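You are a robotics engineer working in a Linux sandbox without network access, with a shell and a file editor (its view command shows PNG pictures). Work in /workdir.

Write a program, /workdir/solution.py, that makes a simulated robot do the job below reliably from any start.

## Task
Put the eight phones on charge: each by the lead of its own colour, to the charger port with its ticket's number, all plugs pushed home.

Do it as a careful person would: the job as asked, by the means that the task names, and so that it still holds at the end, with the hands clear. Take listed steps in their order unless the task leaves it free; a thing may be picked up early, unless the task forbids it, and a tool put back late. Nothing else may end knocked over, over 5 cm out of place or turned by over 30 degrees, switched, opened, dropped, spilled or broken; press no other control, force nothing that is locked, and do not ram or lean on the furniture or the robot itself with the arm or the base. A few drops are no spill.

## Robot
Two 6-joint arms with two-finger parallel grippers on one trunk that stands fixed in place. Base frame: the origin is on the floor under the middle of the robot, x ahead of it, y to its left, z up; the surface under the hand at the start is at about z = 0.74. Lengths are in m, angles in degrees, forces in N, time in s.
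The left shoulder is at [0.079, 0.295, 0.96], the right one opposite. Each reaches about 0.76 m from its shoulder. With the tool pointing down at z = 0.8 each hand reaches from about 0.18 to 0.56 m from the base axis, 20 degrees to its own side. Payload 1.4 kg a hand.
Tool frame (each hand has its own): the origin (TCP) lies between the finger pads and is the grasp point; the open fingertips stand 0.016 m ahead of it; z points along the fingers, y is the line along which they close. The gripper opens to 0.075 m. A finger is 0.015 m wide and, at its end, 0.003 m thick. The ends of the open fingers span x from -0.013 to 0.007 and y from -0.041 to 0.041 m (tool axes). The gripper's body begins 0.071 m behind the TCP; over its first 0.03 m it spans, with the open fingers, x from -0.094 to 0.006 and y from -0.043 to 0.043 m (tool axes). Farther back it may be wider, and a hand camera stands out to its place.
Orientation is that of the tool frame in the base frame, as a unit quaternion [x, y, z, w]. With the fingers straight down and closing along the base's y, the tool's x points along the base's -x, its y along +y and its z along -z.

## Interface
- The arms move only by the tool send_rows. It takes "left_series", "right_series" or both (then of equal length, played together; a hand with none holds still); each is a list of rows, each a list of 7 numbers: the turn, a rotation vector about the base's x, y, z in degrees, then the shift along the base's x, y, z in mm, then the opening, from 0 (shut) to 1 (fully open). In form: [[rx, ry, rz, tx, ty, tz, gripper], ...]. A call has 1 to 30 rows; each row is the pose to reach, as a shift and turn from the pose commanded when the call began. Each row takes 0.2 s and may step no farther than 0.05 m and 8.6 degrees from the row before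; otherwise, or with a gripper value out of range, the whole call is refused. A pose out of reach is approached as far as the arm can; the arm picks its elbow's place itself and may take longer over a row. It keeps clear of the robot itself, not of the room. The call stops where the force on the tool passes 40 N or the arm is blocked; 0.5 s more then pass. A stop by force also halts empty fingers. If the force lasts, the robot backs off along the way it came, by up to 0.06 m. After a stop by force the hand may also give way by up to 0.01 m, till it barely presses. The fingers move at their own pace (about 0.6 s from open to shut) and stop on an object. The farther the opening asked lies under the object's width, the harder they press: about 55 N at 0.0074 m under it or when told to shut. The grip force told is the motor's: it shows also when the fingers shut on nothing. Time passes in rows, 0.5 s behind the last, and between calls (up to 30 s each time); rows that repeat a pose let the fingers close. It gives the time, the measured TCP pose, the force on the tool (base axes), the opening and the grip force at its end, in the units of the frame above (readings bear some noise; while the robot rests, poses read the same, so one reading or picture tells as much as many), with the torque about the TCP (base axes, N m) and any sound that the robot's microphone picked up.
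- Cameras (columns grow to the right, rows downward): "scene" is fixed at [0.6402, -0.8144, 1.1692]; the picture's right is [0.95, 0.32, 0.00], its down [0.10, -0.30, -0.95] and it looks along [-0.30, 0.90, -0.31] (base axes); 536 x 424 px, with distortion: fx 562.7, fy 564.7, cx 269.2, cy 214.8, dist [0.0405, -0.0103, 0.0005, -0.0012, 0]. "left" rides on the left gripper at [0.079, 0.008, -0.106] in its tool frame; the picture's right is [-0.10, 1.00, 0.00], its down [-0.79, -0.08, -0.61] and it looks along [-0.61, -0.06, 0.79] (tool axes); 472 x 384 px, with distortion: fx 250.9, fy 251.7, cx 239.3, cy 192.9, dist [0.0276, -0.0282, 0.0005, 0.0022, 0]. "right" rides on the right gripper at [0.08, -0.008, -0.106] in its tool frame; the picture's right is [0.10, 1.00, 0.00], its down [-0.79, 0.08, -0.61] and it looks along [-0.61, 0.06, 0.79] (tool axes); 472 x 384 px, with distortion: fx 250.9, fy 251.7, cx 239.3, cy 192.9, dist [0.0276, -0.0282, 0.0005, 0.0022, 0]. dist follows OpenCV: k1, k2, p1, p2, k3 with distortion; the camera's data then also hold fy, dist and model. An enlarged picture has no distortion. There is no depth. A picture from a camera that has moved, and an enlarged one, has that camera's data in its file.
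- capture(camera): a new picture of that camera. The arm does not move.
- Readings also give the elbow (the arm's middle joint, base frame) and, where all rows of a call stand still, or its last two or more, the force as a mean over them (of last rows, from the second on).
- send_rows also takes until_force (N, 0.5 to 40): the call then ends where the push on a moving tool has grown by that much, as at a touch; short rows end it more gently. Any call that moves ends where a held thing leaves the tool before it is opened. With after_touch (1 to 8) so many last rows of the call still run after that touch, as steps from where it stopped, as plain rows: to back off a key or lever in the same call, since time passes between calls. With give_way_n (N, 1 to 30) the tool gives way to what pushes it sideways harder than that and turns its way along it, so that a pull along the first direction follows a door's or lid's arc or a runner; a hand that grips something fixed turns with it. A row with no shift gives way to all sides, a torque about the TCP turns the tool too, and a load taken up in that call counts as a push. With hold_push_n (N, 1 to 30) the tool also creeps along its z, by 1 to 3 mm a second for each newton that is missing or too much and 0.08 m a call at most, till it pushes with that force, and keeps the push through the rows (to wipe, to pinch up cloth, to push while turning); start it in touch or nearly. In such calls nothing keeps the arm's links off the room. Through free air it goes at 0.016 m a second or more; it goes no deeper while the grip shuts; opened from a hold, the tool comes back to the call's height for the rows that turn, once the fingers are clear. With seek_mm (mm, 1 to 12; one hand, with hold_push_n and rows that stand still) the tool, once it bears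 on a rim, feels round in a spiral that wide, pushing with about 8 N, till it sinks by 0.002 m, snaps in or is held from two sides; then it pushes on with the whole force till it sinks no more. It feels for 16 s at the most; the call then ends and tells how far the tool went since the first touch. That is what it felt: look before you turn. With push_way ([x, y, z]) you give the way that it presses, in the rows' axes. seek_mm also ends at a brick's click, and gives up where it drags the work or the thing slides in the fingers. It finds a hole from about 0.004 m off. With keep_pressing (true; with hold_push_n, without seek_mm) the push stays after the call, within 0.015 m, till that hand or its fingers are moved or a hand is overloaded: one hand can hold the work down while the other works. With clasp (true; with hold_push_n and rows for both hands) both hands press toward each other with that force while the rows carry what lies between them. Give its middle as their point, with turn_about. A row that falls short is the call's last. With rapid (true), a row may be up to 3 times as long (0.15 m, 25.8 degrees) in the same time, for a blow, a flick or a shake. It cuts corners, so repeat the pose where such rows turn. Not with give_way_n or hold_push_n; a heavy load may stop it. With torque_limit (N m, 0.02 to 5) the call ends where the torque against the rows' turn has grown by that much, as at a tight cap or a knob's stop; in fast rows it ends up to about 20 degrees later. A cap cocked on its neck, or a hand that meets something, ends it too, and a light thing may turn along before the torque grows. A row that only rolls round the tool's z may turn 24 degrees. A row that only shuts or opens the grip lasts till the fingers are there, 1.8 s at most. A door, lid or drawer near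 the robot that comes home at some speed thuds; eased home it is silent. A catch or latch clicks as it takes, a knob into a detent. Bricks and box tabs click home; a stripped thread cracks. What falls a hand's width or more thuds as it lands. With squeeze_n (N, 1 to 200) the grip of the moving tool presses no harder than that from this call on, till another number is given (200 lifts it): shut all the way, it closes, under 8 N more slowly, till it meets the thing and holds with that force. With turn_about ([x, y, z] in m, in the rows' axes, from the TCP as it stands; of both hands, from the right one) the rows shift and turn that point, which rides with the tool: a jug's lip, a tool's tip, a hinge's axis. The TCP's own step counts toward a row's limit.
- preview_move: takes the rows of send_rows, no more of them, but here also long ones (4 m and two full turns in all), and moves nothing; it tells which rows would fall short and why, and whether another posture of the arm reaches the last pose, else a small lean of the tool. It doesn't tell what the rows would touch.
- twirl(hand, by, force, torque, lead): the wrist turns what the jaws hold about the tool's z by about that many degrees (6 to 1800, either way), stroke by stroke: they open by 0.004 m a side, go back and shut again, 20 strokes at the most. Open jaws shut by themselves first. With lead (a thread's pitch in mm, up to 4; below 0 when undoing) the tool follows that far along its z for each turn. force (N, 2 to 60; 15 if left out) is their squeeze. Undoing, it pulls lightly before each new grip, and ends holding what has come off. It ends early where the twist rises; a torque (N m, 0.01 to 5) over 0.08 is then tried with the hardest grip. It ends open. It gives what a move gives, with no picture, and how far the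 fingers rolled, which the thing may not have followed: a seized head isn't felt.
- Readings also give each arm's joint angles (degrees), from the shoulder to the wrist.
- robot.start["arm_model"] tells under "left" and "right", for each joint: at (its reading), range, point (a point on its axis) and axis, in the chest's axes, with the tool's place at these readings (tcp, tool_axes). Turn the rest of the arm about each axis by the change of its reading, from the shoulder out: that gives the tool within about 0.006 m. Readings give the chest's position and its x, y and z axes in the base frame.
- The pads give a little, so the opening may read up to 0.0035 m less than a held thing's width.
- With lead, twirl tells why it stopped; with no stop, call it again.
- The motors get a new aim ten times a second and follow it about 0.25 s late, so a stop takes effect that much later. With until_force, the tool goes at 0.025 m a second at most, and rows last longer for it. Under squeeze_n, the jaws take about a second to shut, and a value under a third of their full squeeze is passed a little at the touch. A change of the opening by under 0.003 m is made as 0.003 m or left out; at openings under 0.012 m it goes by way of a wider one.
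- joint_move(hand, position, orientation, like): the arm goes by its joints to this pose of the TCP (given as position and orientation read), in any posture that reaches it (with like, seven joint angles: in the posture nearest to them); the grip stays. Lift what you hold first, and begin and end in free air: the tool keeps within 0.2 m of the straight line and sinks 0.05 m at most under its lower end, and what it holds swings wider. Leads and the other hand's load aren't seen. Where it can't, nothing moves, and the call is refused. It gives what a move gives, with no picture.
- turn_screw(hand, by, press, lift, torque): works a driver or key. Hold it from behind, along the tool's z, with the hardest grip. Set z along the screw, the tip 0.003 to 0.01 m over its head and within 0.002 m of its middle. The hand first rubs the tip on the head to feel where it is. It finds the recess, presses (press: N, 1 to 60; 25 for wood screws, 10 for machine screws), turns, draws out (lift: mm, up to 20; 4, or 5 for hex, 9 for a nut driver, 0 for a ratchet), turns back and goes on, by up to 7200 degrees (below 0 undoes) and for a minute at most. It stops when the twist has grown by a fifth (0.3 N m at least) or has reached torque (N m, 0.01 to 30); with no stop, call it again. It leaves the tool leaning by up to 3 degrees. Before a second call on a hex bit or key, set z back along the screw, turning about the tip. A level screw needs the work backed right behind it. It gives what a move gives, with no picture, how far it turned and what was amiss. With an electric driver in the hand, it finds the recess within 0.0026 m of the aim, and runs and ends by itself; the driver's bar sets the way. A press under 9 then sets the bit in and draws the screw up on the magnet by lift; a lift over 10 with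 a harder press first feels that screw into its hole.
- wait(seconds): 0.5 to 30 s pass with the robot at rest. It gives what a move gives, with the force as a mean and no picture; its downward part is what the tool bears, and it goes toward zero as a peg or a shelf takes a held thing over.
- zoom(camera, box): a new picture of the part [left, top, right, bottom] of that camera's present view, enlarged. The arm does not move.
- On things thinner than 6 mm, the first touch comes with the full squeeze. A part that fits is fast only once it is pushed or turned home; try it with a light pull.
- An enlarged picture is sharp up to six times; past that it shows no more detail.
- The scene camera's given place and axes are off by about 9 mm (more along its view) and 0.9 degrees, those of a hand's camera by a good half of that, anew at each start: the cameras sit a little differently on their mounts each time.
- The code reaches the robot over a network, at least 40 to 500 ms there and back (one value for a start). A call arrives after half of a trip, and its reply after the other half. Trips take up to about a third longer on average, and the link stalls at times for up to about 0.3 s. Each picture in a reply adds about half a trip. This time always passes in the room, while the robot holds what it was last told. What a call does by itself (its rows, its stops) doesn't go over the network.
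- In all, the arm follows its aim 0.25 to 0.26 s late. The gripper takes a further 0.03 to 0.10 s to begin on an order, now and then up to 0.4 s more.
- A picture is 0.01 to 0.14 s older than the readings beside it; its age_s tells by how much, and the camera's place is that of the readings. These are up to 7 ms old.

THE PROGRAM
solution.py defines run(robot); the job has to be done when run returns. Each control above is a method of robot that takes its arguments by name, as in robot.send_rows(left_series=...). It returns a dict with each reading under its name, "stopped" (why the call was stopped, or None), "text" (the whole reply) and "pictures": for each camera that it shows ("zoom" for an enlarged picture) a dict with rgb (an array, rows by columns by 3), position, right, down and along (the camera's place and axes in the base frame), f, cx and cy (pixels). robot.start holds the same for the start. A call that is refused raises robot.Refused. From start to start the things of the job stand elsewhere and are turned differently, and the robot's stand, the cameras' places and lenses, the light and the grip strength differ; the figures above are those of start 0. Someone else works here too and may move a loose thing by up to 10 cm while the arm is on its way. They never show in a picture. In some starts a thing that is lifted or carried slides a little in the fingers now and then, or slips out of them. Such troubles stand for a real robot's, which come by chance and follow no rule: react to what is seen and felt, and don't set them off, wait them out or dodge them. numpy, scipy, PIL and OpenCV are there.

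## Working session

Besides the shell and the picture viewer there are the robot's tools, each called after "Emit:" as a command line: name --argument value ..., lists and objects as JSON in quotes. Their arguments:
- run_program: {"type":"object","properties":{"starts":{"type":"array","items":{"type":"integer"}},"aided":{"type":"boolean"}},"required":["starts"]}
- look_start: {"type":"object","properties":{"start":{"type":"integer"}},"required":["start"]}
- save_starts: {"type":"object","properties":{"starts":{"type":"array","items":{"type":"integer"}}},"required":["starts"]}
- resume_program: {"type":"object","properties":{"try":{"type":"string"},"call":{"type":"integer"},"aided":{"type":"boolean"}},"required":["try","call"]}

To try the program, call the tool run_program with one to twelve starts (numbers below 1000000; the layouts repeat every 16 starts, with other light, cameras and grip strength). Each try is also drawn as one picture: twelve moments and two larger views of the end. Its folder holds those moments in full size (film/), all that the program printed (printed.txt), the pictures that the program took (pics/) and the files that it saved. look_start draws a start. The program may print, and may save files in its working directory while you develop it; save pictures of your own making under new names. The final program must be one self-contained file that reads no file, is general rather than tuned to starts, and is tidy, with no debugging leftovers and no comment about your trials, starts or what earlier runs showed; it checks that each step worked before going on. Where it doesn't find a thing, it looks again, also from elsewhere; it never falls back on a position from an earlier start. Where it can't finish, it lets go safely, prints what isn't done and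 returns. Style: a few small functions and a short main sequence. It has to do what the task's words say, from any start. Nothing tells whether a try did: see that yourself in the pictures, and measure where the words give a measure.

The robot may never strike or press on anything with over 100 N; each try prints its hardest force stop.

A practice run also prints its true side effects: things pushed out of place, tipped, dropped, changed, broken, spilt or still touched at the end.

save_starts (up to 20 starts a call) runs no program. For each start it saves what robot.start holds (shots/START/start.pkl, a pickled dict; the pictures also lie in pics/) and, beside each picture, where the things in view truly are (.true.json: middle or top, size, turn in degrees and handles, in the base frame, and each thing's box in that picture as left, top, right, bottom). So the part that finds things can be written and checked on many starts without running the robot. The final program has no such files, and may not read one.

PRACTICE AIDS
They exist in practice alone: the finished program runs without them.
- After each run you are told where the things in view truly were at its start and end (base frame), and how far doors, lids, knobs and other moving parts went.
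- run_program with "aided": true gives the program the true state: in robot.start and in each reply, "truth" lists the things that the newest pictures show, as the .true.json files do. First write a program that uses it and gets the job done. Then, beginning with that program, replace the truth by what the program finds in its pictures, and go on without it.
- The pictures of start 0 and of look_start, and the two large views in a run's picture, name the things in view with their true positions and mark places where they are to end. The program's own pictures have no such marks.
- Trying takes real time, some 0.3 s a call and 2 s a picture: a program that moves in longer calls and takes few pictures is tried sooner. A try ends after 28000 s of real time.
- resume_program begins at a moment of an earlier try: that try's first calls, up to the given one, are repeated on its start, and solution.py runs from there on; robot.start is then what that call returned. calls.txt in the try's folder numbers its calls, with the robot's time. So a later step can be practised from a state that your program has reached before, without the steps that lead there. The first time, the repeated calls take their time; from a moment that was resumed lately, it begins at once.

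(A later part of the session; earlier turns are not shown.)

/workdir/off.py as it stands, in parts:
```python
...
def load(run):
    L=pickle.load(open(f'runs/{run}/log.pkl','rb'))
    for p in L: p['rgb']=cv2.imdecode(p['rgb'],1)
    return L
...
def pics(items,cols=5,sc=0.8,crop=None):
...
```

Emit:
run_program --starts '[54,55,57,49,42,43,48,51]'

```text
start 54: the program ran to its end; ended at 861 s after 601 calls; force stops 0; side effects: none; picture: runs/019_start54/film.png
truly, at the start (base frame, m): red charging lead middle [0.34, 0.235, 0.742]; red wide plug middle [0.398, 0.3, 0.745], turned -54.0 degrees; red slim plug middle [0.42, 0.265, 0.744], turned -56.0 degrees; yellow charging lead middle [0.366, 0.126, 0.742]; yellow wide plug middle [0.452, 0.138, 0.745], turned -95.0 degrees; yellow slim plug middle [0.447, 0.098, 0.744], turned -95.0 degrees; blue charging lead middle [0.382, 0.391, 0.742]; blue wide plug middle [0.468, 0.397, 0.745], turned -99.0 degrees; blue slim plug middle [0.461, 0.357, 0.744], turned -99.0 degrees; white charging lead middle [0.287, -0.047, 0.742]; white wide plug middle [0.372, -0.026, 0.745], turned -89.0 degrees; white slim plug middle [0.371, -0.066, 0.744], turned -89.0 degrees; green charging lead middle [0.331, 0.203, 0.744]; green wide plug middle [0.421, 0.212, 0.745], turned -93.0 degrees; green slim plug middle [0.409, 0.173, 0.744], turned -94.0 degrees; pink charging lead middle [0.336, 0.018, 0.742]
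truly, at the end (base frame, m): red charging lead middle [0.451, 0.33, 0.779]; red wide plug middle [0.504, 0.294, 0.76], turned -90.0 degrees; red slim plug middle [0.547, 0.348, 0.798], turned -88.0 degrees; yellow charging lead middle [0.491, 0.286, 0.783]; yellow wide plug middle [0.504, 0.212, 0.76], turned -90.0 degrees; yellow slim plug middle [0.547, 0.266, 0.798], turned -90.0 degrees; blue charging lead middle [0.464, 0.275, 0.776]; blue wide plug middle [0.504, 0.376, 0.76], turned -90.0 degrees; blue slim plug middle [0.547, 0.184, 0.798], turned -90.0 degrees; white charging lead middle [0.462, 0.044, 0.772]; white wide plug middle [0.504, -0.034, 0.76], turned -90.0 degrees; white slim plug middle [0.547, 0.102, 0.798], turned -90.0 degrees; green charging lead middle [0.47, 0.064, 0.772]; green wide plug middle [0.504, 0.13, 0.76], turned -89.0 degrees; green slim plug middle [0.547, 0.02, 0.798], turned -90.0 degrees; pink charging lead middle [0.45, -0.02, 0.771]
tries 0 moves 0

start 55: the program ran to its end; ended at 1206 s after 932 calls; force stops 0; side effects: none; picture: runs/019_start55/film.png
truly, at the start (base frame, m): red charging lead middle [0.311, 0.274, 0.742]; red wide plug middle [0.392, 0.306, 0.745], turned -81.0 degrees; red slim plug middle [0.397, 0.267, 0.744], turned -81.0 degrees; yellow charging lead middle [0.324, 0.091, 0.742]; yellow wide plug middle [0.399, 0.136, 0.745], turned -72.0 degrees; yellow slim plug middle [0.41, 0.098, 0.744], turned -72.0 degrees; blue charging lead middle [0.319, 0.412, 0.742]; blue wide plug middle [0.403, 0.392, 0.745], turned -117.0 degrees; blue slim plug middle [0.384, 0.357, 0.744], turned -117.0 degrees; white charging lead middle [0.262, -0.024, 0.744]; white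 wide plug middle [0.344, -0.029, 0.745], turned -109.0 degrees; white slim plug middle [0.341, -0.068, 0.744], turned -107.0 degrees; green charging lead middle [0.243, 0.194, 0.742]; green wide plug middle [0.33, 0.198, 0.745], turned -100.0 degrees; green slim plug middle [0.322, 0.159, 0.744], turned -100.0 degrees; pink charging lead middle [0.259, 0.03, 0.744]
truly, at the end (base frame, m): red charging lead middle [0.403, 0.326, 0.775]; red wide plug middle [0.454, 0.294, 0.759], turned -90.0 degrees; red slim plug middle [0.497, 0.348, 0.798], turned -88.0 degrees; yellow charging lead middle [0.418, 0.279, 0.773]; yellow wide plug middle [0.454, 0.212, 0.76], turned 90.0 degrees; yellow slim plug middle [0.496, 0.267, 0.797], turned -94.0 degrees; blue charging lead middle [0.414, 0.275, 0.777]; blue wide plug middle [0.455, 0.376, 0.76], turned -90.0 degrees; blue slim plug middle [0.497, 0.184, 0.798], turned -90.0 degrees; white charging lead middle [0.417, 0.04, 0.766]; white wide plug middle [0.454, -0.034, 0.76], turned -90.0 degrees; white slim plug middle [0.497, 0.102, 0.798], turned -90.0 degrees; green charging lead middle [0.42, 0.064, 0.775]; green wide plug middle [0.454, 0.13, 0.76], turned -89.0 degrees; green slim plug middle [0.497, 0.02, 0.797], turned -90.0 degrees; pink charging lead middle [0.399, -0.016, 0.777]
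tries 11 moves 0

start 57: the program ran to its end; ended at 1155 s after 920 calls; force stops 0; side effects: none; picture: runs/019_start57/film.png
truly, at the start (base frame, m): red charging lead middle [0.238, 0.357, 0.742]; red wide plug middle [0.323, 0.377, 0.745], turned -90.0 degrees; red slim plug middle [0.321, 0.337, 0.744], turned -90.0 degrees; yellow charging lead middle [0.325, 0.249, 0.742]; yellow wide plug middle [0.41, 0.231, 0.745], turned -115.0 degrees; yellow slim plug middle [0.392, 0.195, 0.744], turned -115.0 degrees; blue charging lead middle [0.3, 0.506, 0.742]; blue wide plug middle [0.384, 0.485, 0.745], turned -117.0 degrees; blue slim plug middle [0.365, 0.45, 0.744], turned -117.0 degrees; white charging lead middle [0.34, 0.055, 0.742]; white wide plug middle [0.426, 0.07, 0.745], turned -93.0 degrees; white slim plug middle [0.423, 0.03, 0.744], turned -93.0 degrees; green charging lead middle [0.355, 0.337, 0.742]; green wide plug middle [0.423, 0.385, 0.745], turned -107.0 degrees; green slim plug middle [0.41, 0.347, 0.744], turned -107.0 degrees; pink charging lead middle [0.265, 0.117, 0.742]
truly, at the end (base frame, m): red charging lead middle [0.402, 0.439, 0.784]; red wide plug middle [0.454, 0.394, 0.76], turned -91.0 degrees; red slim plug middle [0.497, 0.448, 0.798], turned -90.0 degrees; yellow charging lead middle [0.405, 0.359, 0.779]; yellow wide plug middle [0.454, 0.312, 0.76], turned -90.0 degrees; yellow slim plug middle [0.497, 0.366, 0.797], turned -90.0 degrees; blue charging lead middle [0.413, 0.374, 0.776]; blue wide plug middle [0.453, 0.476, 0.76], turned -89.0 degrees; blue slim plug middle [0.497, 0.284, 0.798], turned -91.0 degrees; white charging lead middle [0.412, 0.144, 0.773]; white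 wide plug middle [0.454, 0.067, 0.76], turned -90.0 degrees; white slim plug middle [0.497, 0.202, 0.798], turned -90.0 degrees; green charging lead middle [0.419, 0.152, 0.774]; green wide plug middle [0.454, 0.23, 0.76], turned -89.0 degrees; green slim plug middle [0.497, 0.12, 0.798], turned -90.0 degrees; pink charging lead middle [0.443, 0.18, 0.787]
Not done: the phone end of the lead for phone 6 from the left isn't home.
tries 19 moves 0

start 49: the program ran to its end; ended at 917 s after 675 calls; force stops 0; side effects: none; picture: runs/019_start49/film.png
truly, at the start (base frame, m): red charging lead middle [0.339, 0.297, 0.742]; red wide plug middle [0.426, 0.305, 0.745], turned -97.0 degrees; red slim plug middle [0.42, 0.266, 0.744], turned -97.0 degrees; yellow charging lead middle [0.378, 0.129, 0.742]; yellow wide plug middle [0.466, 0.129, 0.745], turned -103.0 degrees; yellow slim plug middle [0.455, 0.09, 0.744], turned -103.0 degrees; blue charging lead middle [0.298, 0.309, 0.744]; blue wide plug middle [0.354, 0.372, 0.745], turned -60.0 degrees; blue slim plug middle [0.38, 0.343, 0.745], turned -56.0 degrees; white charging lead middle [0.324, -0.046, 0.742]; white wide plug middle [0.409, -0.026, 0.745], turned -90.0 degrees; white slim plug middle [0.408, -0.066, 0.744], turned -90.0 degrees; green charging lead middle [0.295, 0.149, 0.743]; green wide plug middle [0.382, 0.161, 0.745], turned -96.0 degrees; green slim plug middle [0.376, 0.121, 0.745], turned -95.0 degrees; pink charging lead middle [0.376, 0.01, 0.742]
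truly, at the end (base frame, m): red charging lead middle [0.449, 0.328, 0.785]; red wide plug middle [0.504, 0.294, 0.761], turned -91.0 degrees; red slim plug middle [0.547, 0.348, 0.798], turned -90.0 degrees; yellow charging lead middle [0.483, 0.195, 0.79]; yellow wide plug middle [0.504, 0.212, 0.76], turned -90.0 degrees; yellow slim plug middle [0.547, 0.266, 0.798], turned -90.0 degrees; blue charging lead middle [0.465, 0.273, 0.772]; blue wide plug middle [0.504, 0.376, 0.76], turned -90.0 degrees; blue slim plug middle [0.547, 0.184, 0.798], turned -90.0 degrees; white charging lead middle [0.462, 0.044, 0.773]; white wide plug middle [0.504, -0.034, 0.76], turned -90.0 degrees; white slim plug middle [0.547, 0.102, 0.798], turned -90.0 degrees; green charging lead middle [0.473, 0.108, 0.787]; green wide plug middle [0.504, 0.13, 0.759], turned -90.0 degrees; green slim plug middle [0.547, 0.02, 0.798], turned -90.0 degrees; pink charging lead middle [0.45, -0.02, 0.771]
tries 3 moves 0

start 42: the program ran to its end; ended at 1029 s after 660 calls; force stops 0; side effects: none; picture: runs/019_start42/film.png
truly, at the start (base frame, m): red charging lead middle [0.347, 0.298, 0.742]; red wide plug middle [0.434, 0.3, 0.745], turned -101.0 degrees; red slim plug middle [0.425, 0.261, 0.744], turned -101.0 degrees; yellow charging lead middle [0.308, 0.107, 0.742]; yellow wide plug middle [0.392, 0.13, 0.745], turned -89.0 degrees; yellow slim plug middle [0.392, 0.09, 0.744], turned -89.0 degrees; blue charging lead middle [0.298, 0.406, 0.742]; blue wide plug middle [0.383, 0.384, 0.745], turned -118.0 degrees; blue slim plug middle [0.363, 0.349, 0.744], turned -117.0 degrees; white charging lead middle [0.34, -0.063, 0.742]; white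 wide plug middle [0.419, -0.026, 0.745], turned -78.0 degrees; white slim plug middle [0.426, -0.066, 0.744], turned -78.0 degrees; green charging lead middle [0.339, 0.224, 0.742]; green wide plug middle [0.426, 0.215, 0.745], turned -109.0 degrees; green slim plug middle [0.412, 0.177, 0.744], turned -109.0 degrees; pink charging lead middle [0.357, 0.022, 0.742]
truly, at the end (base frame, m): red charging lead middle [0.462, 0.334, 0.761]; red wide plug middle [0.504, 0.294, 0.76], turned -90.0 degrees; red slim plug middle [0.547, 0.348, 0.798], turned -90.0 degrees; yellow charging lead middle [0.489, 0.285, 0.783]; yellow wide plug middle [0.504, 0.212, 0.76], turned -91.0 degrees; yellow slim plug middle [0.547, 0.266, 0.798], turned -90.0 degrees; blue charging lead middle [0.465, 0.273, 0.772]; blue wide plug middle [0.504, 0.376, 0.76], turned -89.0 degrees; blue slim plug middle [0.547, 0.184, 0.798], turned -90.0 degrees; white charging lead middle [0.466, 0.043, 0.768]; white wide plug middle [0.504, -0.034, 0.76], turned -90.0 degrees; white slim plug middle [0.547, 0.102, 0.798], turned -90.0 degrees; green charging lead middle [0.468, 0.065, 0.778]; green wide plug middle [0.504, 0.13, 0.76], turned -90.0 degrees; green slim plug middle [0.547, 0.02, 0.797], turned -90.0 degrees; pink charging lead middle [0.45, -0.02, 0.771]
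tries 1 moves 0

start 43: the program ran to its end; ended at 754 s after 582 calls; force stops 0; side effects: none; picture: runs/019_start43/film.png
truly, at the start (base frame, m): red charging lead middle [0.361, 0.269, 0.742]; red wide plug middle [0.443, 0.301, 0.745], turned -81.0 degrees; red slim plug middle [0.446, 0.261, 0.744], turned -82.0 degrees; yellow charging lead middle [0.312, 0.122, 0.742]; yellow wide plug middle [0.398, 0.136, 0.745], turned -94.0 degrees; yellow slim plug middle [0.394, 0.097, 0.744], turned -94.0 degrees; blue charging lead middle [0.307, 0.382, 0.742]; blue wide plug middle [0.391, 0.405, 0.745], turned -88.0 degrees; blue slim plug middle [0.391, 0.365, 0.744], turned -88.0 degrees; white charging lead middle [0.363, -0.038, 0.742]; white wide plug middle [0.45, -0.028, 0.745], turned -96.0 degrees; white slim plug middle [0.444, -0.068, 0.744], turned -96.0 degrees; green charging lead middle [0.355, 0.192, 0.742]; green wide plug middle [0.435, 0.216, 0.745], turned -86.0 degrees; green slim plug middle [0.443, 0.176, 0.744], turned -91.0 degrees; pink charging lead middle [0.343, 0.025, 0.742]
truly, at the end (base frame, m): red charging lead middle [0.452, 0.322, 0.796]; red wide plug middle [0.504, 0.294, 0.76], turned -89.0 degrees; red slim plug middle [0.547, 0.348, 0.798], turned -88.0 degrees; yellow charging lead middle [0.456, 0.261, 0.777]; yellow wide plug middle [0.504, 0.212, 0.76], turned -90.0 degrees; yellow slim plug middle [0.547, 0.266, 0.798], turned -90.0 degrees; blue charging lead middle [0.464, 0.276, 0.782]; blue wide plug middle [0.504, 0.376, 0.76], turned -90.0 degrees; blue slim plug middle [0.547, 0.184, 0.798], turned -90.0 degrees; white charging lead middle [0.465, 0.043, 0.768];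 white wide plug middle [0.504, -0.034, 0.76], turned -90.0 degrees; white slim plug middle [0.547, 0.102, 0.798], turned -90.0 degrees; green charging lead middle [0.468, 0.066, 0.778]; green wide plug middle [0.504, 0.13, 0.76], turned -90.0 degrees; green slim plug middle [0.547, 0.02, 0.797], turned -90.0 degrees; pink charging lead middle [0.45, -0.02, 0.771]
tries 0 moves 0

start 48: the program ran to its end; ended at 1072 s after 654 calls; force stops 0; side effects: none; picture: runs/019_start48/film.png
truly, at the start (base frame, m): red charging lead middle [0.295, 0.291, 0.743]; red wide plug middle [0.373, 0.329, 0.745], turned -76.0 degrees; red slim plug middle [0.381, 0.29, 0.745], turned -77.0 degrees; yellow charging lead middle [0.359, 0.176, 0.742]; yellow wide plug middle [0.446, 0.183, 0.745], turned -99.0 degrees; yellow slim plug middle [0.439, 0.144, 0.744], turned -99.0 degrees; blue charging lead middle [0.274, 0.461, 0.742]; blue wide plug middle [0.358, 0.437, 0.745], turned -120.0 degrees; blue slim plug middle [0.337, 0.403, 0.744], turned -119.0 degrees; white charging lead middle [0.343, 0.011, 0.742]; white wide plug middle [0.429, 0.022, 0.745], turned -96.0 degrees; white slim plug middle [0.424, -0.017, 0.744], turned -96.0 degrees; green charging lead middle [0.379, 0.292, 0.742]; green wide plug middle [0.465, 0.305, 0.745], turned -95.0 degrees; green slim plug middle [0.461, 0.265, 0.744], turned -95.0 degrees; pink charging lead middle [0.376, 0.092, 0.742]
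truly, at the end (base frame, m): red charging lead middle [0.455, 0.392, 0.781]; red wide plug middle [0.504, 0.344, 0.76], turned -90.0 degrees; red slim plug middle [0.547, 0.398, 0.798], turned -90.0 degrees; yellow charging lead middle [0.457, 0.312, 0.778]; yellow wide plug middle [0.504, 0.262, 0.76], turned -90.0 degrees; yellow slim plug middle [0.547, 0.316, 0.797], turned -90.0 degrees; blue charging lead middle [0.464, 0.323, 0.772]; blue wide plug middle [0.504, 0.426, 0.76], turned -89.0 degrees; blue slim plug middle [0.547, 0.234, 0.797], turned -90.0 degrees; white charging lead middle [0.466, 0.093, 0.769]; white wide plug middle [0.504, 0.017, 0.76], turned -90.0 degrees; white slim plug middle [0.547, 0.152, 0.798], turned -90.0 degrees; green charging lead middle [0.468, 0.114, 0.778]; green wide plug middle [0.504, 0.18, 0.76], turned -88.0 degrees; green slim plug middle [0.547, 0.07, 0.797], turned -90.0 degrees; pink charging lead middle [0.45, 0.03, 0.771]
tries 0 moves 0

start 51: the program ran to its end; ended at 828 s after 650 calls; force stops 0; side effects: none; picture: runs/019_start51/film.png
truly, at the start (base frame, m): red charging lead middle [0.287, 0.333, 0.743]; red wide plug middle [0.371, 0.359, 0.745], turned -86.0 degrees; red slim plug middle [0.372, 0.319, 0.745], turned -86.0 degrees; yellow charging lead middle [0.366, 0.184, 0.742]; yellow wide plug middle [0.453, 0.192, 0.745], turned -98.0 degrees; yellow slim plug middle [0.446, 0.152, 0.744], turned -98.0 degrees; blue charging lead middle [0.302, 0.434, 0.742]; blue wide plug middle [0.388, 0.44, 0.745], turned -99.0 degrees; blue slim plug middle [0.381, 0.401, 0.744], turned -99.0 degrees; white charging lead middle [0.296, 0.025, 0.742]; white wide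 plug middle [0.382, 0.042, 0.745], turned -92.0 degrees; white slim plug middle [0.38, 0.002, 0.744], turned -91.0 degrees; green charging lead middle [0.381, 0.316, 0.742]; green wide plug middle [0.466, 0.336, 0.745], turned -90.0 degrees; green slim plug middle [0.465, 0.296, 0.744], turned -90.0 degrees; pink charging lead middle [0.388, 0.063, 0.742]
truly, at the end (base frame, m): red charging lead middle [0.451, 0.384, 0.788]; red wide plug middle [0.504, 0.345, 0.76], turned -92.0 degrees; red slim plug middle [0.547, 0.398, 0.798], turned -90.0 degrees; yellow charging lead middle [0.465, 0.258, 0.784]; yellow wide plug middle [0.504, 0.262, 0.76], turned -90.0 degrees; yellow slim plug middle [0.547, 0.316, 0.797], turned -89.0 degrees; blue charging lead middle [0.464, 0.324, 0.779]; blue wide plug middle [0.504, 0.426, 0.76], turned -89.0 degrees; blue slim plug middle [0.547, 0.234, 0.798], turned -90.0 degrees; white charging lead middle [0.461, 0.094, 0.774]; white wide plug middle [0.504, 0.016, 0.76], turned -90.0 degrees; white slim plug middle [0.547, 0.152, 0.798], turned -90.0 degrees; green charging lead middle [0.465, 0.15, 0.795]; green wide plug middle [0.504, 0.18, 0.76], turned -91.0 degrees; green slim plug middle [0.547, 0.07, 0.797], turned -90.0 degrees; pink charging lead middle [0.451, 0.039, 0.773]
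tries 1 moves 0
```

```bash
cd /workdir; python3 summ.py 019_start54 019_start55 019_start57 019_start49 019_start42 019_start43 019_start48 019_start51 | cut -c1-250
```

```text
## 019_start54
[44] bluS>bluW S.91 G10/0/0.018 H1.0 L1.0 w11.9 PUT(-49,234,-30,r0)
 bluW (redW) pinW whiW purW (yelW:0.6) [181] redW S.87 <BACK yelW False> H1.0 L1.0 w15.8 h.9 h.92 P22!
[216] greW S.72 C.98~6^-4
 pinS:0.8 (redW:1.6) [251] greW S.72 C.96~6^-4 <BACK redW False> H1.0 L1.0 w15.8 h.91 h.91 P22!
 yelS:1.0 greW greS:0.8 redS:1.0 bluS:0.8 oraW:1.6 (oraS:1.1) purS:0.9 whiS:0.8 oraS:0.8 INSPECT 0.4 0.5 0.5 0.4 0.7 0.4 0.4 0.5 0.4 0.3 0.3 0.1 0.3 0.5 0.6 0.4
## 019_start55
[44] bluS>bluW S.89 G10/0/0.018 H1.0 L1.0 w11.8 PUT(-98,264,-27,r0)
 bluW [88] redS>redW S.85 G10/0/0.018 H1.0 L1.0 w11.8 PUT(-57,137,-15,r0)
 redW pinW [164] whiW S.83 H.74 L.8 w15.9 h.81 h.71 PUT(-71,-139,-45,r0) <it sits badly in the fingers>
[184] purS>purW S.85 G10/0/0.018 H1.0 L1.0 w11.8 PUT(-47,-253,-15,r0)
 purW oraW (oraS:0.9) [259] whiW:0.4 S.82 C.94
 purS:0.8 oraS:0.8 (redS:1.0) yelW:0.6 (greW) yelS:1.0 [393] greW S.77 C1.0 H1.0 L.98 w15.5 h.94 h.99 P26[1.9,-0.2,5.0] h1.0 P24!
[444] redS:1.0 S.8 H.8 L.86~5 w11.8 h.77 <[461] ['heard: pop']> h.84 P26[4.8,-1.7,3.8] h.78 P24!
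INSPECT 0.5 0.5 0.8 0.4 <yelW MISSING 0.23 d-0.8 y0.5> 0.6 0.5 0.2 0.4 0.1 0.5
[517] yelW S.72 C1.0~6^8 G30/180/0.008 H.82~7^9 L.79 w15.9 PUT(-60,127,-90,r0)
[532] yelW:0.4 S.86 C1.0^3 G15/180/0.008 H1.0^7 G0/180/0.008 H.97 L1.0 w15.9 PUT(-60,167,-90,r0)
[553] yelW:0.7 S.85 C.85^3 G0/180/0.008 H.98^5 L1.0 w15.9 PUT(-60,167,-90,r0)
[569] yelW:1.0 S.86 C.87^4 G0/180/0.008 H.98^4 L1.0 w16.3 PUT(-60,167,-90,r0)
[585] yelW:1.3 S.86 C.88^4 G0/180/0.008 H.97^3 L1.0 w16.3 PUT(-70,177,-90,r0)
[601] yelW:1.6 S.86 C.89^4 G0/180/0.008 H.9^-4 L.9~5 w16.3 PUT(-60,127,-90,r0)
[618] yelW:1.9 S.88 C.97 G10/0/0.018 H.94^6 L.9 w15.9 h.91 h.95 P22!
 bluS:1.0 whiW:1.9 [714] greS:0.8 S.92 G30/0/0.042 H1.0 L1.0 dn[-0.2,0.2,3.2] w0.0 PUT(-90,123,91,r0)
 (whiS:0.9) [731] pinS:0.8 S.63 C.62~8 G30/0/0.055 H.52~8 L.68~4 w0.0 w1.9 PUT(-48,-75,-21,r0)
[756] pinS:1.1 S.88 C1.0
 whiS:0.9 pinS:1.1 [826] greS:1.1 S.91 C.98 H1.0 G30/0/0.042 H1.0 L.98 w0.7 PUT(-90,123,91,r0)
[849] greS:1.4 S.91 C1.0 H1.0 L.99 w11.8 h.89 PUT(-67,123,75,r0) <out of reach>
 greS:1.7 INSPECT 0.4 -0.4 0.8 -0.7 0.4 0.4 0.4 0.3 0.3 0.2 0.5 0.3 -0.3 -0.1 -0.4 -0.3
## 019_start57
 bluW pinW (whiW) purW [137] oraW S.89 H1.0 H1.0 L.66 dn[1.4,5.9,9.1] w0.0
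[157] oraW:0.4 S.89 C1.0 H1.0 L1.0 w15.6 h.98 [175]short h1.0 P20!
 (oraS:0.9) [189] whiW S.87 <BACK oraS False> H.93 L.96 w11.8 h.89 h1.0 P20!
 purS:0.8 [254] greW>redW:1.1 S.9 G10/0/0.018 H1.0 L1.0 w16.0 PUT(-97,220,0,r0)
[270] redW:0.6 S.88 G10/0/0.018 H1.0 L.99 w16.0 PUT(-164,261,60,r0) w16.0 h.99 PUT(-164,261,60,r0) <it sits badly in the fingers>
[290] redW:0.9 S.86 C.97 G10/0/0.018 H.96 L1.0 w16.0 PUT(-130,248,36,r0) w16.0 h.96 PUT(-130,248,36,r0) <it sits badly in the fingers>
[311] redW:1.2 S.87 C.9 G10/0/0.018 H1.0 L1.0 w16.0 PUT(-164,271,60,r0) w16.0 h.96 h.96 P20!
[346] redS:1.0 S.84 G10/0/0.018 H1.0 L1.0 w12.2 PUT(-97,189,-5,r0) w11.8 h.89 h.88 P20!
[380] greS>yelW:1.6 S.88 G10/0/0.018 H1.0 L1.0 w12.2 PUT(-98,156,-18,r0)
 yelW:1.1 yelS:0.8 greW bluS:1.0 whiW:1.6 (pinS:0.9) greS:0.8 whiS:0.9 [615] pinS:0.8 S.83 G30/180/0.008 H.8~8^10 G15/180/0.008 H.95 L.93 w13.7 PUT(-60,103,90,r0)
[635] pinS:1.1 S.9 C.9 G0/180/0.008 H.98 L.91~3 w12.2 PUT(-60,93,90,r0)
[652] pinS:1.4 S.91 C.96 G0/180/0.008 H.95 L.77~7^13 w0.0 w12.2 PUT(-60,113,90,r0)
[672] pinS:1.7 S.86 C.97^3 G0/180/0.008 H.9^-3 L.92~3 w12.2 PUT(-60,113,90,r0)
[689] pinS:2.0 S.85 C.83 G0/180/0.008 H.91 L.75~6^12 w0.0 w12.2 PUT(-60,113,90,r0)
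[709] pinS:2.3 S.89 C.83 G0/180/0.008 H.92 L.91 w12.2 PUT(-60,113,90,r0)
[725] pinS:2.6 S.86 C.83 G0/180/0.008 H.94 L.91 w12.2 PUT(-60,113,90,r0)
[741] pinS:2.9 S.87 C.96^3 G0/180/0.008 H.89^-3 L.91 w12.2 PUT(-60,113,90,r0)
[757] pinS:3.2 S.88 C.97^3 G0/180/0.008 H.91^-3 L.93 w12.2 PUT(-60,113,90,r0)
[773] pinS:3.5 S.87 C.97^2 G0/180/0.008 H.9^-2 L.91~2 w12.2 PUT(-60,103,90,r0)
[790] pinS:3.8 S.86 C.85 G0/180/0.008 H.93 L.91~2 w12.2 PUT(-60,113,90,r0)
[807] pinS:4.1 S.87 C.98^4 G0/180/0.008 H.9^-4 L.9 w12.2 PUT(-60,113,90,r0)
[823] pinS:4.4 S.86 C.83 G0/180/0.008 H.94 L.92 w12.2 PUT(-60,113,90,r0)
[839] pinS:4.7 S.86 C.82 G0/180/0.008 H.9 L.91 w12.2 PUT(-60,113,90,r0)
[855] pinS:5.0 S.88 C.82 G0/180/0.008 H.91 L.91 w12.2 PUT(-60,113,90,r0)
[871] pinS:5.3 S.86 C.97^3 G0/180/0.008 H.93^-3 L.92~3 w12.2 PUT(-60,103,90,r0)
INSPECT -0.4 0.5 0.7 0.3 0.6 0.2 0.2 0.5 0.4 0.2 0.4 -0.7 0.3 -0.8 0.4
## 019_start49
 bluW pinW whiW purW oraW [194] pinS:0.8 S.63 C.24 S.41 C.31~11 S.85
 (yelW) redW [238] pinS:0.8 S.56 C.37^-2 S.41 C.59~15 S.86
[238] yelW S.88 <BACK pinS False> H1.0 L1.0 w11.7 h.86 h.9 P20!
 oraS:0.9 [309] redS:1.0 S.6 C.61 G10/0/0.018 H.85~11 H1.0 L.98 w11.7 h.89 h.92 P20!
 yelW:1.6 [376] greW S.75 C.85
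[376] yelS:0.8 S.84 H1.0 L1.0 dn[1.9,-0.5,3.0] w11.7 h.92 h.91 P20!
[413] greW S.74 C.63 H.75 L.65 dn[-0.1,-0.4,3.8] w0.0 w0.0
[432] greW:0.4 S.75 C.82 G10/0/0.018 H.64~17 L.87~16 dn[-0.6,0.9,3.2] w15.6 PUT(-57,87,-75,r0) dn[-4.1,-1.4,-1.4] w16.0 h.65 h.92 P22!
 (whiS:0.8) [469] purS:0.8 S.88 <BACK whiS False> H1.0 L1.0 w11.7 h.84 h.81 P22!
 purS:0.8 [536] greS:0.8 S.87 G10/0/0.018 H.67 L.9~2 w12.1 PUT(-61,31,-45,r0) w1.2 h.12 <it sits badly in the fingers>
[557] bluS:0.8 S.57 C.37^-2 S.4 C.44 S.4 C.1 S.57 C.85 G30/0/0.042 H.68 L.77 w0.0 PUT(-88,204,-27,r0)
 greS:1.1 bluS:1.1 INSPECT 0.5 0.2 0.5 0.2 0.9 0.3 -0.1 0.7 1.2 0.9 0.9 0.6 -0.2 0.3 -0.3 0.1
## 019_start42
 bluW (redW) pinW whiW purW oraW oraS:0.9 [227] purS:0.8 S.73 C.8 H.82 L.87 w11.6 h.79 <[244] ['heard: pop']> h.97 P22!
INSPECT 0.1 0.4 0.2 0.2 0.6 <oraW MISSING 0.23 d-0.5 y-0.6> 0.6
[276] oraW S.75 C.91 G0/180/0.008 H.79~7 L.36~9 dn[5.2,0.7,0.4] w0.0
[289] oraW:0.4 S.88 C1.0 G20/0/0.018 H.83 H.59 L.92~4^3 w15.6 h.8 h1.0 P20!
 pinS:0.9 (greW>yelW:1.1) [358] redW S.92 <BACK greW True> G10/0/0.018 H1.0 L1.0 w16.0 PUT(-98,126,-19,r0)
 (yelW:0.6) [377] redW S.92 <BACK yelW False> H1.0 L1.0 w15.8 h.96 h.96 P22!
 redW:1.6 yelS:1.0 greW whiS:0.8 greS:0.8 redS:1.0 bluS:0.8 INSPECT 0.2 0.4 0.5 0.5 0.2 0.4 0.2 0.2 0.4 0.3 0.4 0.2 0.3 -0.3 0.4 0.2
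## 019_start43
 bluW redW pinW whiW purW oraW oraS:0.9 [254] purS:0.8 S.81 H.85 L.71^5 w11.7 h.89 h.93 P20!
 pinS:0.9 redS:1.0 [348] greW>yelW:1.1 S.88 G10/0/0.018 H1.0 L1.0 w16.0 PUT(-97,143,15,r0)
 yelW:0.6 yelS:0.8 greW [453] whiS:0.8 S.82 H1.0 L1.0 dn[1.6,-0.7,2.6] w11.7 h.87 h.9 P22!
 greS:0.8 bluS:0.8 INSPECT 0.3 0.5 0.5 0.4 0.6 0.2 0.5 0.4 0.3 0.3 0.5 0.3 0.5 0.7 0.6 0.5
## 019_start48
 bluW pinW whiW purW oraW oraS:0.9 [224] purS:0.8 S.74 C.81 G30/0/0.042 H.81 H.81 L.9 dn[2.8,0.2,1.4] w11.8 h.83 h.97 P22!
 pinS:0.9 redW:1.6 (greW>yelW:2.1) redS:1.0 [357] greW>yelW:2.1 S.87 G10/0/0.018 H1.0 L1.0 w16.0 PUT(-97,149,-6,r0)
[372] greS>yelW:1.6 S.89 G10/0/0.018 H1.0 L1.0 w11.8 PUT(-67,77,-15,r0)
 yelW:0.6 yelS:1.0 greW whiS:0.8 greS:0.8 bluS:0.8 INSPECT 0.3 0.7 0.5 0.2 0.3 0.4 0.3 0.4 0.4 0.5 0.5 0.2 0.5 0.5 <oraW LOOSE 0.87 d-2.2 y-5.9> 0.5
[598] oraW
INSPECT <oraW LOOSE 0.87 d-2.1 y-6.3>
w15.7 P26[8.4,-2.2,3.2]
INSPECT 0.3 0.7 0.6 0.3 0.3 0.4 0.2 0.4 0.5 0.5 0.5 0.2 0.6 0.5 1.0 0.6
## 019_start51
 bluW whiW (purW) pinW purW oraW (oraS:0.9) purS:0.8 oraS:0.8 pinS:0.9 [295] greW>yelW:2.1 S.91 G10/0/0.018 H.98 L.96 dn[-0.0,-0.3,3.3] w15.6 PUT(-97,203,15,r0)
 (greS>yelW:1.6) [310] greW>redW:1.1 S.9 G10/0/0.018 H1.0 L1.0 w16.0 PUT(-97,203,15,r0)
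 redW:0.6 redS:1.0 [388] greS>yelW:1.6 S.86 G10/0/0.018 H1.0 L1.0 w11.8 PUT(-97,117,-15,r0)
 yelW:1.1 (yelS:0.8) greW:1.6 whiS:0.9 (greS:1.0) yelS:1.0 [532] greS:0.8 S.86 G0/180/0.008 H.9 L.92~4 w12.2 PUT(-107,57,-75,r0)
 bluS:1.0 [580] greS:1.1 S.92 C.88 H.95^4 G20/0/0.018 H.94 L.91 w11.8 h.99 h.93 P20!
INSPECT 0.3 -0.1 0.4 0.3 0.5 0.2 0.3 0.5 0.8 0.8 1.0 0.9 0.4 0.3 0.5 0.3
```

```bash
cd /workdir && cat >> off.py <<'EOF'
def tabs(r,lo=0,hi=9999,cols=4,sc=0.75,step=1,tags=('table','over','end')):
    ns=[p['n'] for p in load(r) if p['tag'] in tags and (p.get('box') or p['tag']=='end') and lo<=p['n']<hi][::step]
    pics([(r,ns)],cols=cols,sc=sc)
EOF
python3 -c "
from off import *
L=load('019_start57')
ns=[p['n'] for p in L if p['tag'] in ('table','over') and p.get('box') and p['n']<660]
print(ns)
pics([('019_start57',[ns[i] for i in (1,4,5,6,10,11,12,13,14,15,16,17,18,19,20,21,22,23,24,25)  if i<len(ns)])],cols=5,sc=0.7)
"
```

```text
[39, 43, 46, 49, 79, 109, 113, 142, 163, 194, 198, 229, 260, 275, 295, 316, 351, 385, 400, 431, 462, 492, 525, 555, 558, 589, 620, 640, 657]
```

View /workdir/v/a.png

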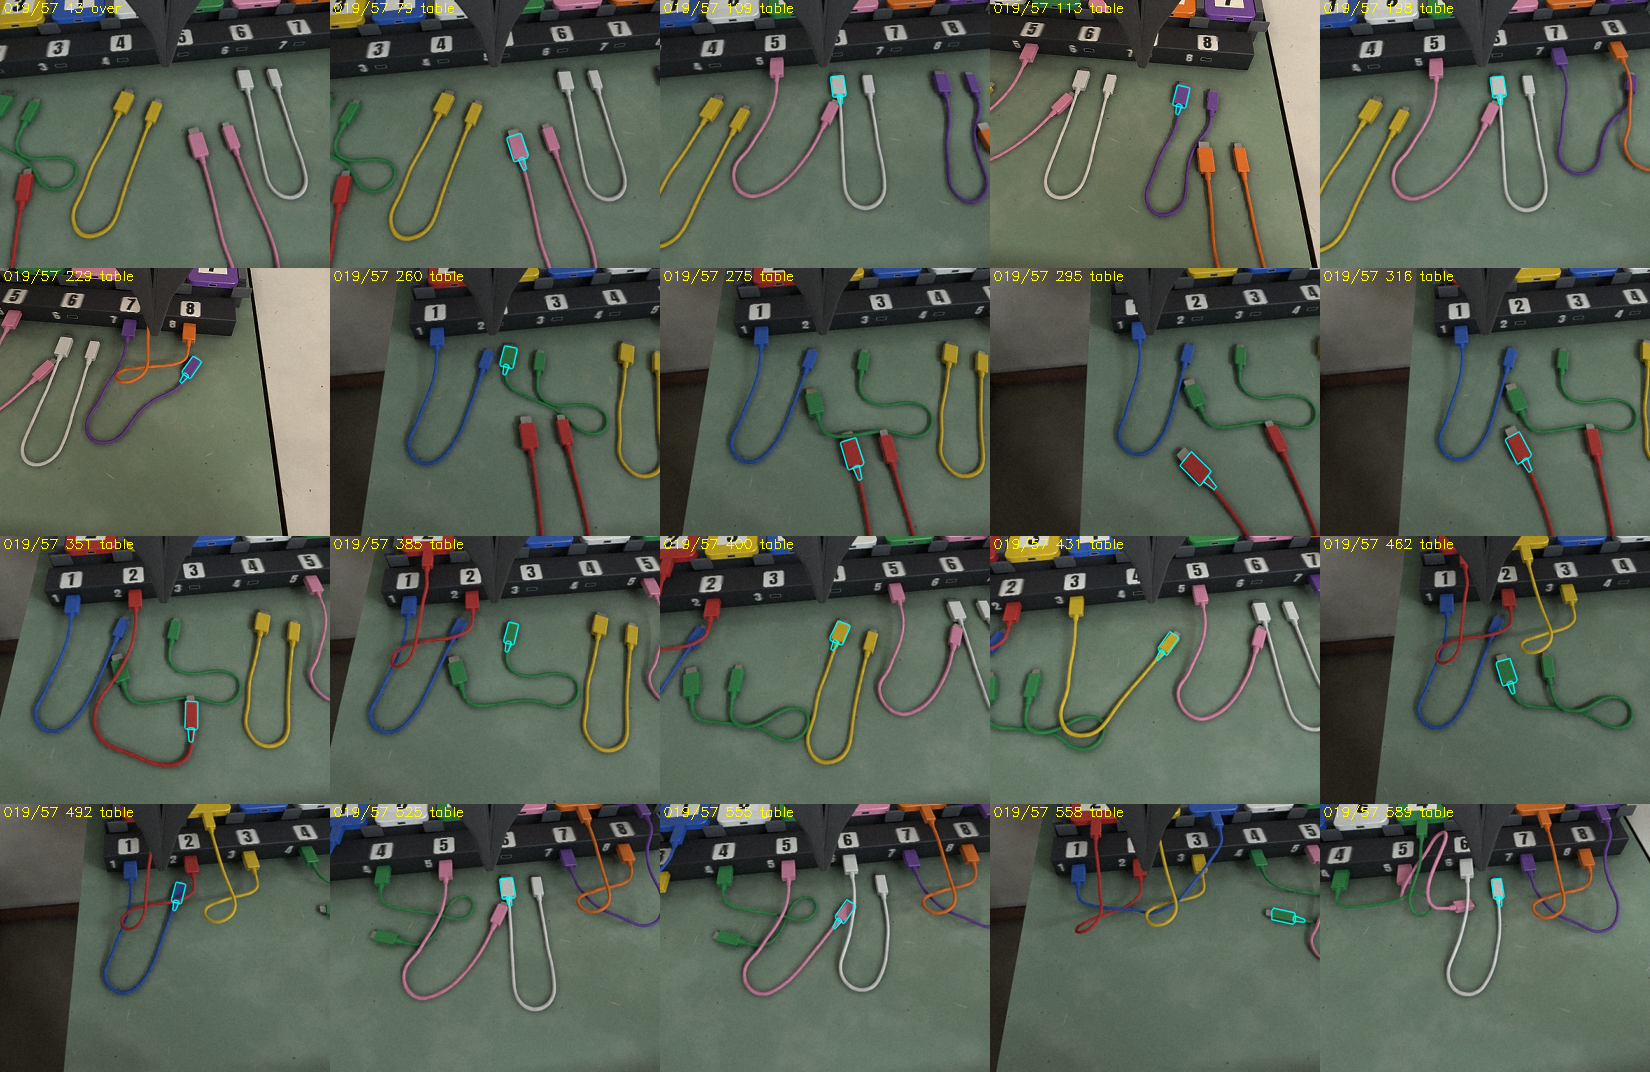

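```bash
cd /workdir && python3 -c "
from off import *
pics([('019_start57',[555,589,620,623,626,640,641,644,657,658,661,665])],cols=4,sc=0.9)
"; sed -n '/checkpoint 615/,/checkpoint 672/p' runs/019_start57/notes.txt | cut -c1-160
```

```text
== checkpoint 615 next
PLUG pink slim 0 t 785.5 False pinS 0.8
 search 0.83 [0.0, 0.0, 170.0] [-38.8, 68.8, 4.2]
 grip left 30 180 0.008
  see hover 0.8 [-29.8, -10.0, 147.1] [-43.3, 68.9, 10.4] moved [-7.0, -4.3, 10.4]
 grip left 15 180 0.008
  see hover 0.95 [-46.3, 3.9, 138.1] [-40.7, 69.5, 6.5] moved [0.6, 0.4, -0.8]
  see low 0.93 [-46.9, 5.5, 137.4] [-40.4, 69.4, 6.4] moved [0.1, -0.0, 0.1]
  down [-0.2, -0.0, -0.1] [0.4, 0.3, 1.4] 7.5
  width 0.0137 50.9
 putdown [0.0, 0.0, 90.0] [-60.0, 103.0, 4.2] 0
== checkpoint 635 next
PLUG pink slim 1 t 811.3 False pinS 1.1
 search 0.9 [0.0, 0.0, 130.0] [-61.4, 93.3, 4.2]
  see check 0.9 [0.1, 0.3, 131.2] [-62.3, 92.5, 4.3] moved [-0.7, -0.6, 0.0]
 grip left 0 180 0.008
  see hover 0.98 [-0.3, 0.0, 126.1] [-62.3, 91.9, 4.3] moved [-0.9, -1.4, 0.0]
  see low 0.91 [-0.6, 0.7, 128.0] [-65.2, 89.5, 4.2] moved [-2.6, -2.1, 0.0]
  down [-0.2, -0.3, 0.2] [1.0, -0.4, 1.7] 0.8
  width 0.0122 51.4
 putdown [0.0, 0.0, 90.0] [-60.0, 93.0, 4.2] 0
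== checkpoint 652 next
PLUG pink slim 2 t 832.1 False pinS 1.4
 search 0.91 [0.0, 0.0, 140.0] [-64.0, 81.7, 4.2]
  see check 0.96 [-0.7, -0.2, 141.4] [-65.0, 80.6, 4.2] moved [-0.8, -0.8, 0.0]
 grip left 0 180 0.008
  see hover 0.95 [-0.4, 0.4, 136.6] [-65.4, 80.1, 4.3] moved [-1.2, -1.3, 0.1]
  see low 0.77 [-12.8, 2.6, 138.7] [-71.7, 82.6, 15.3] moved [-6.0, 3.0, 13.2]
  down [-0.1, 0.1, -0.0] [-0.1, 0.3, 0.1] 15.8
  width 0.0 39.5
  down [-0.0, 0.2, -0.1] [-0.6, -0.3, 0.9] 0.8
  width 0.0122 50.9
 putdown [0.0, 0.0, 90.0] [-60.0, 113.0, 4.2] 0
== checkpoint 672 next
```

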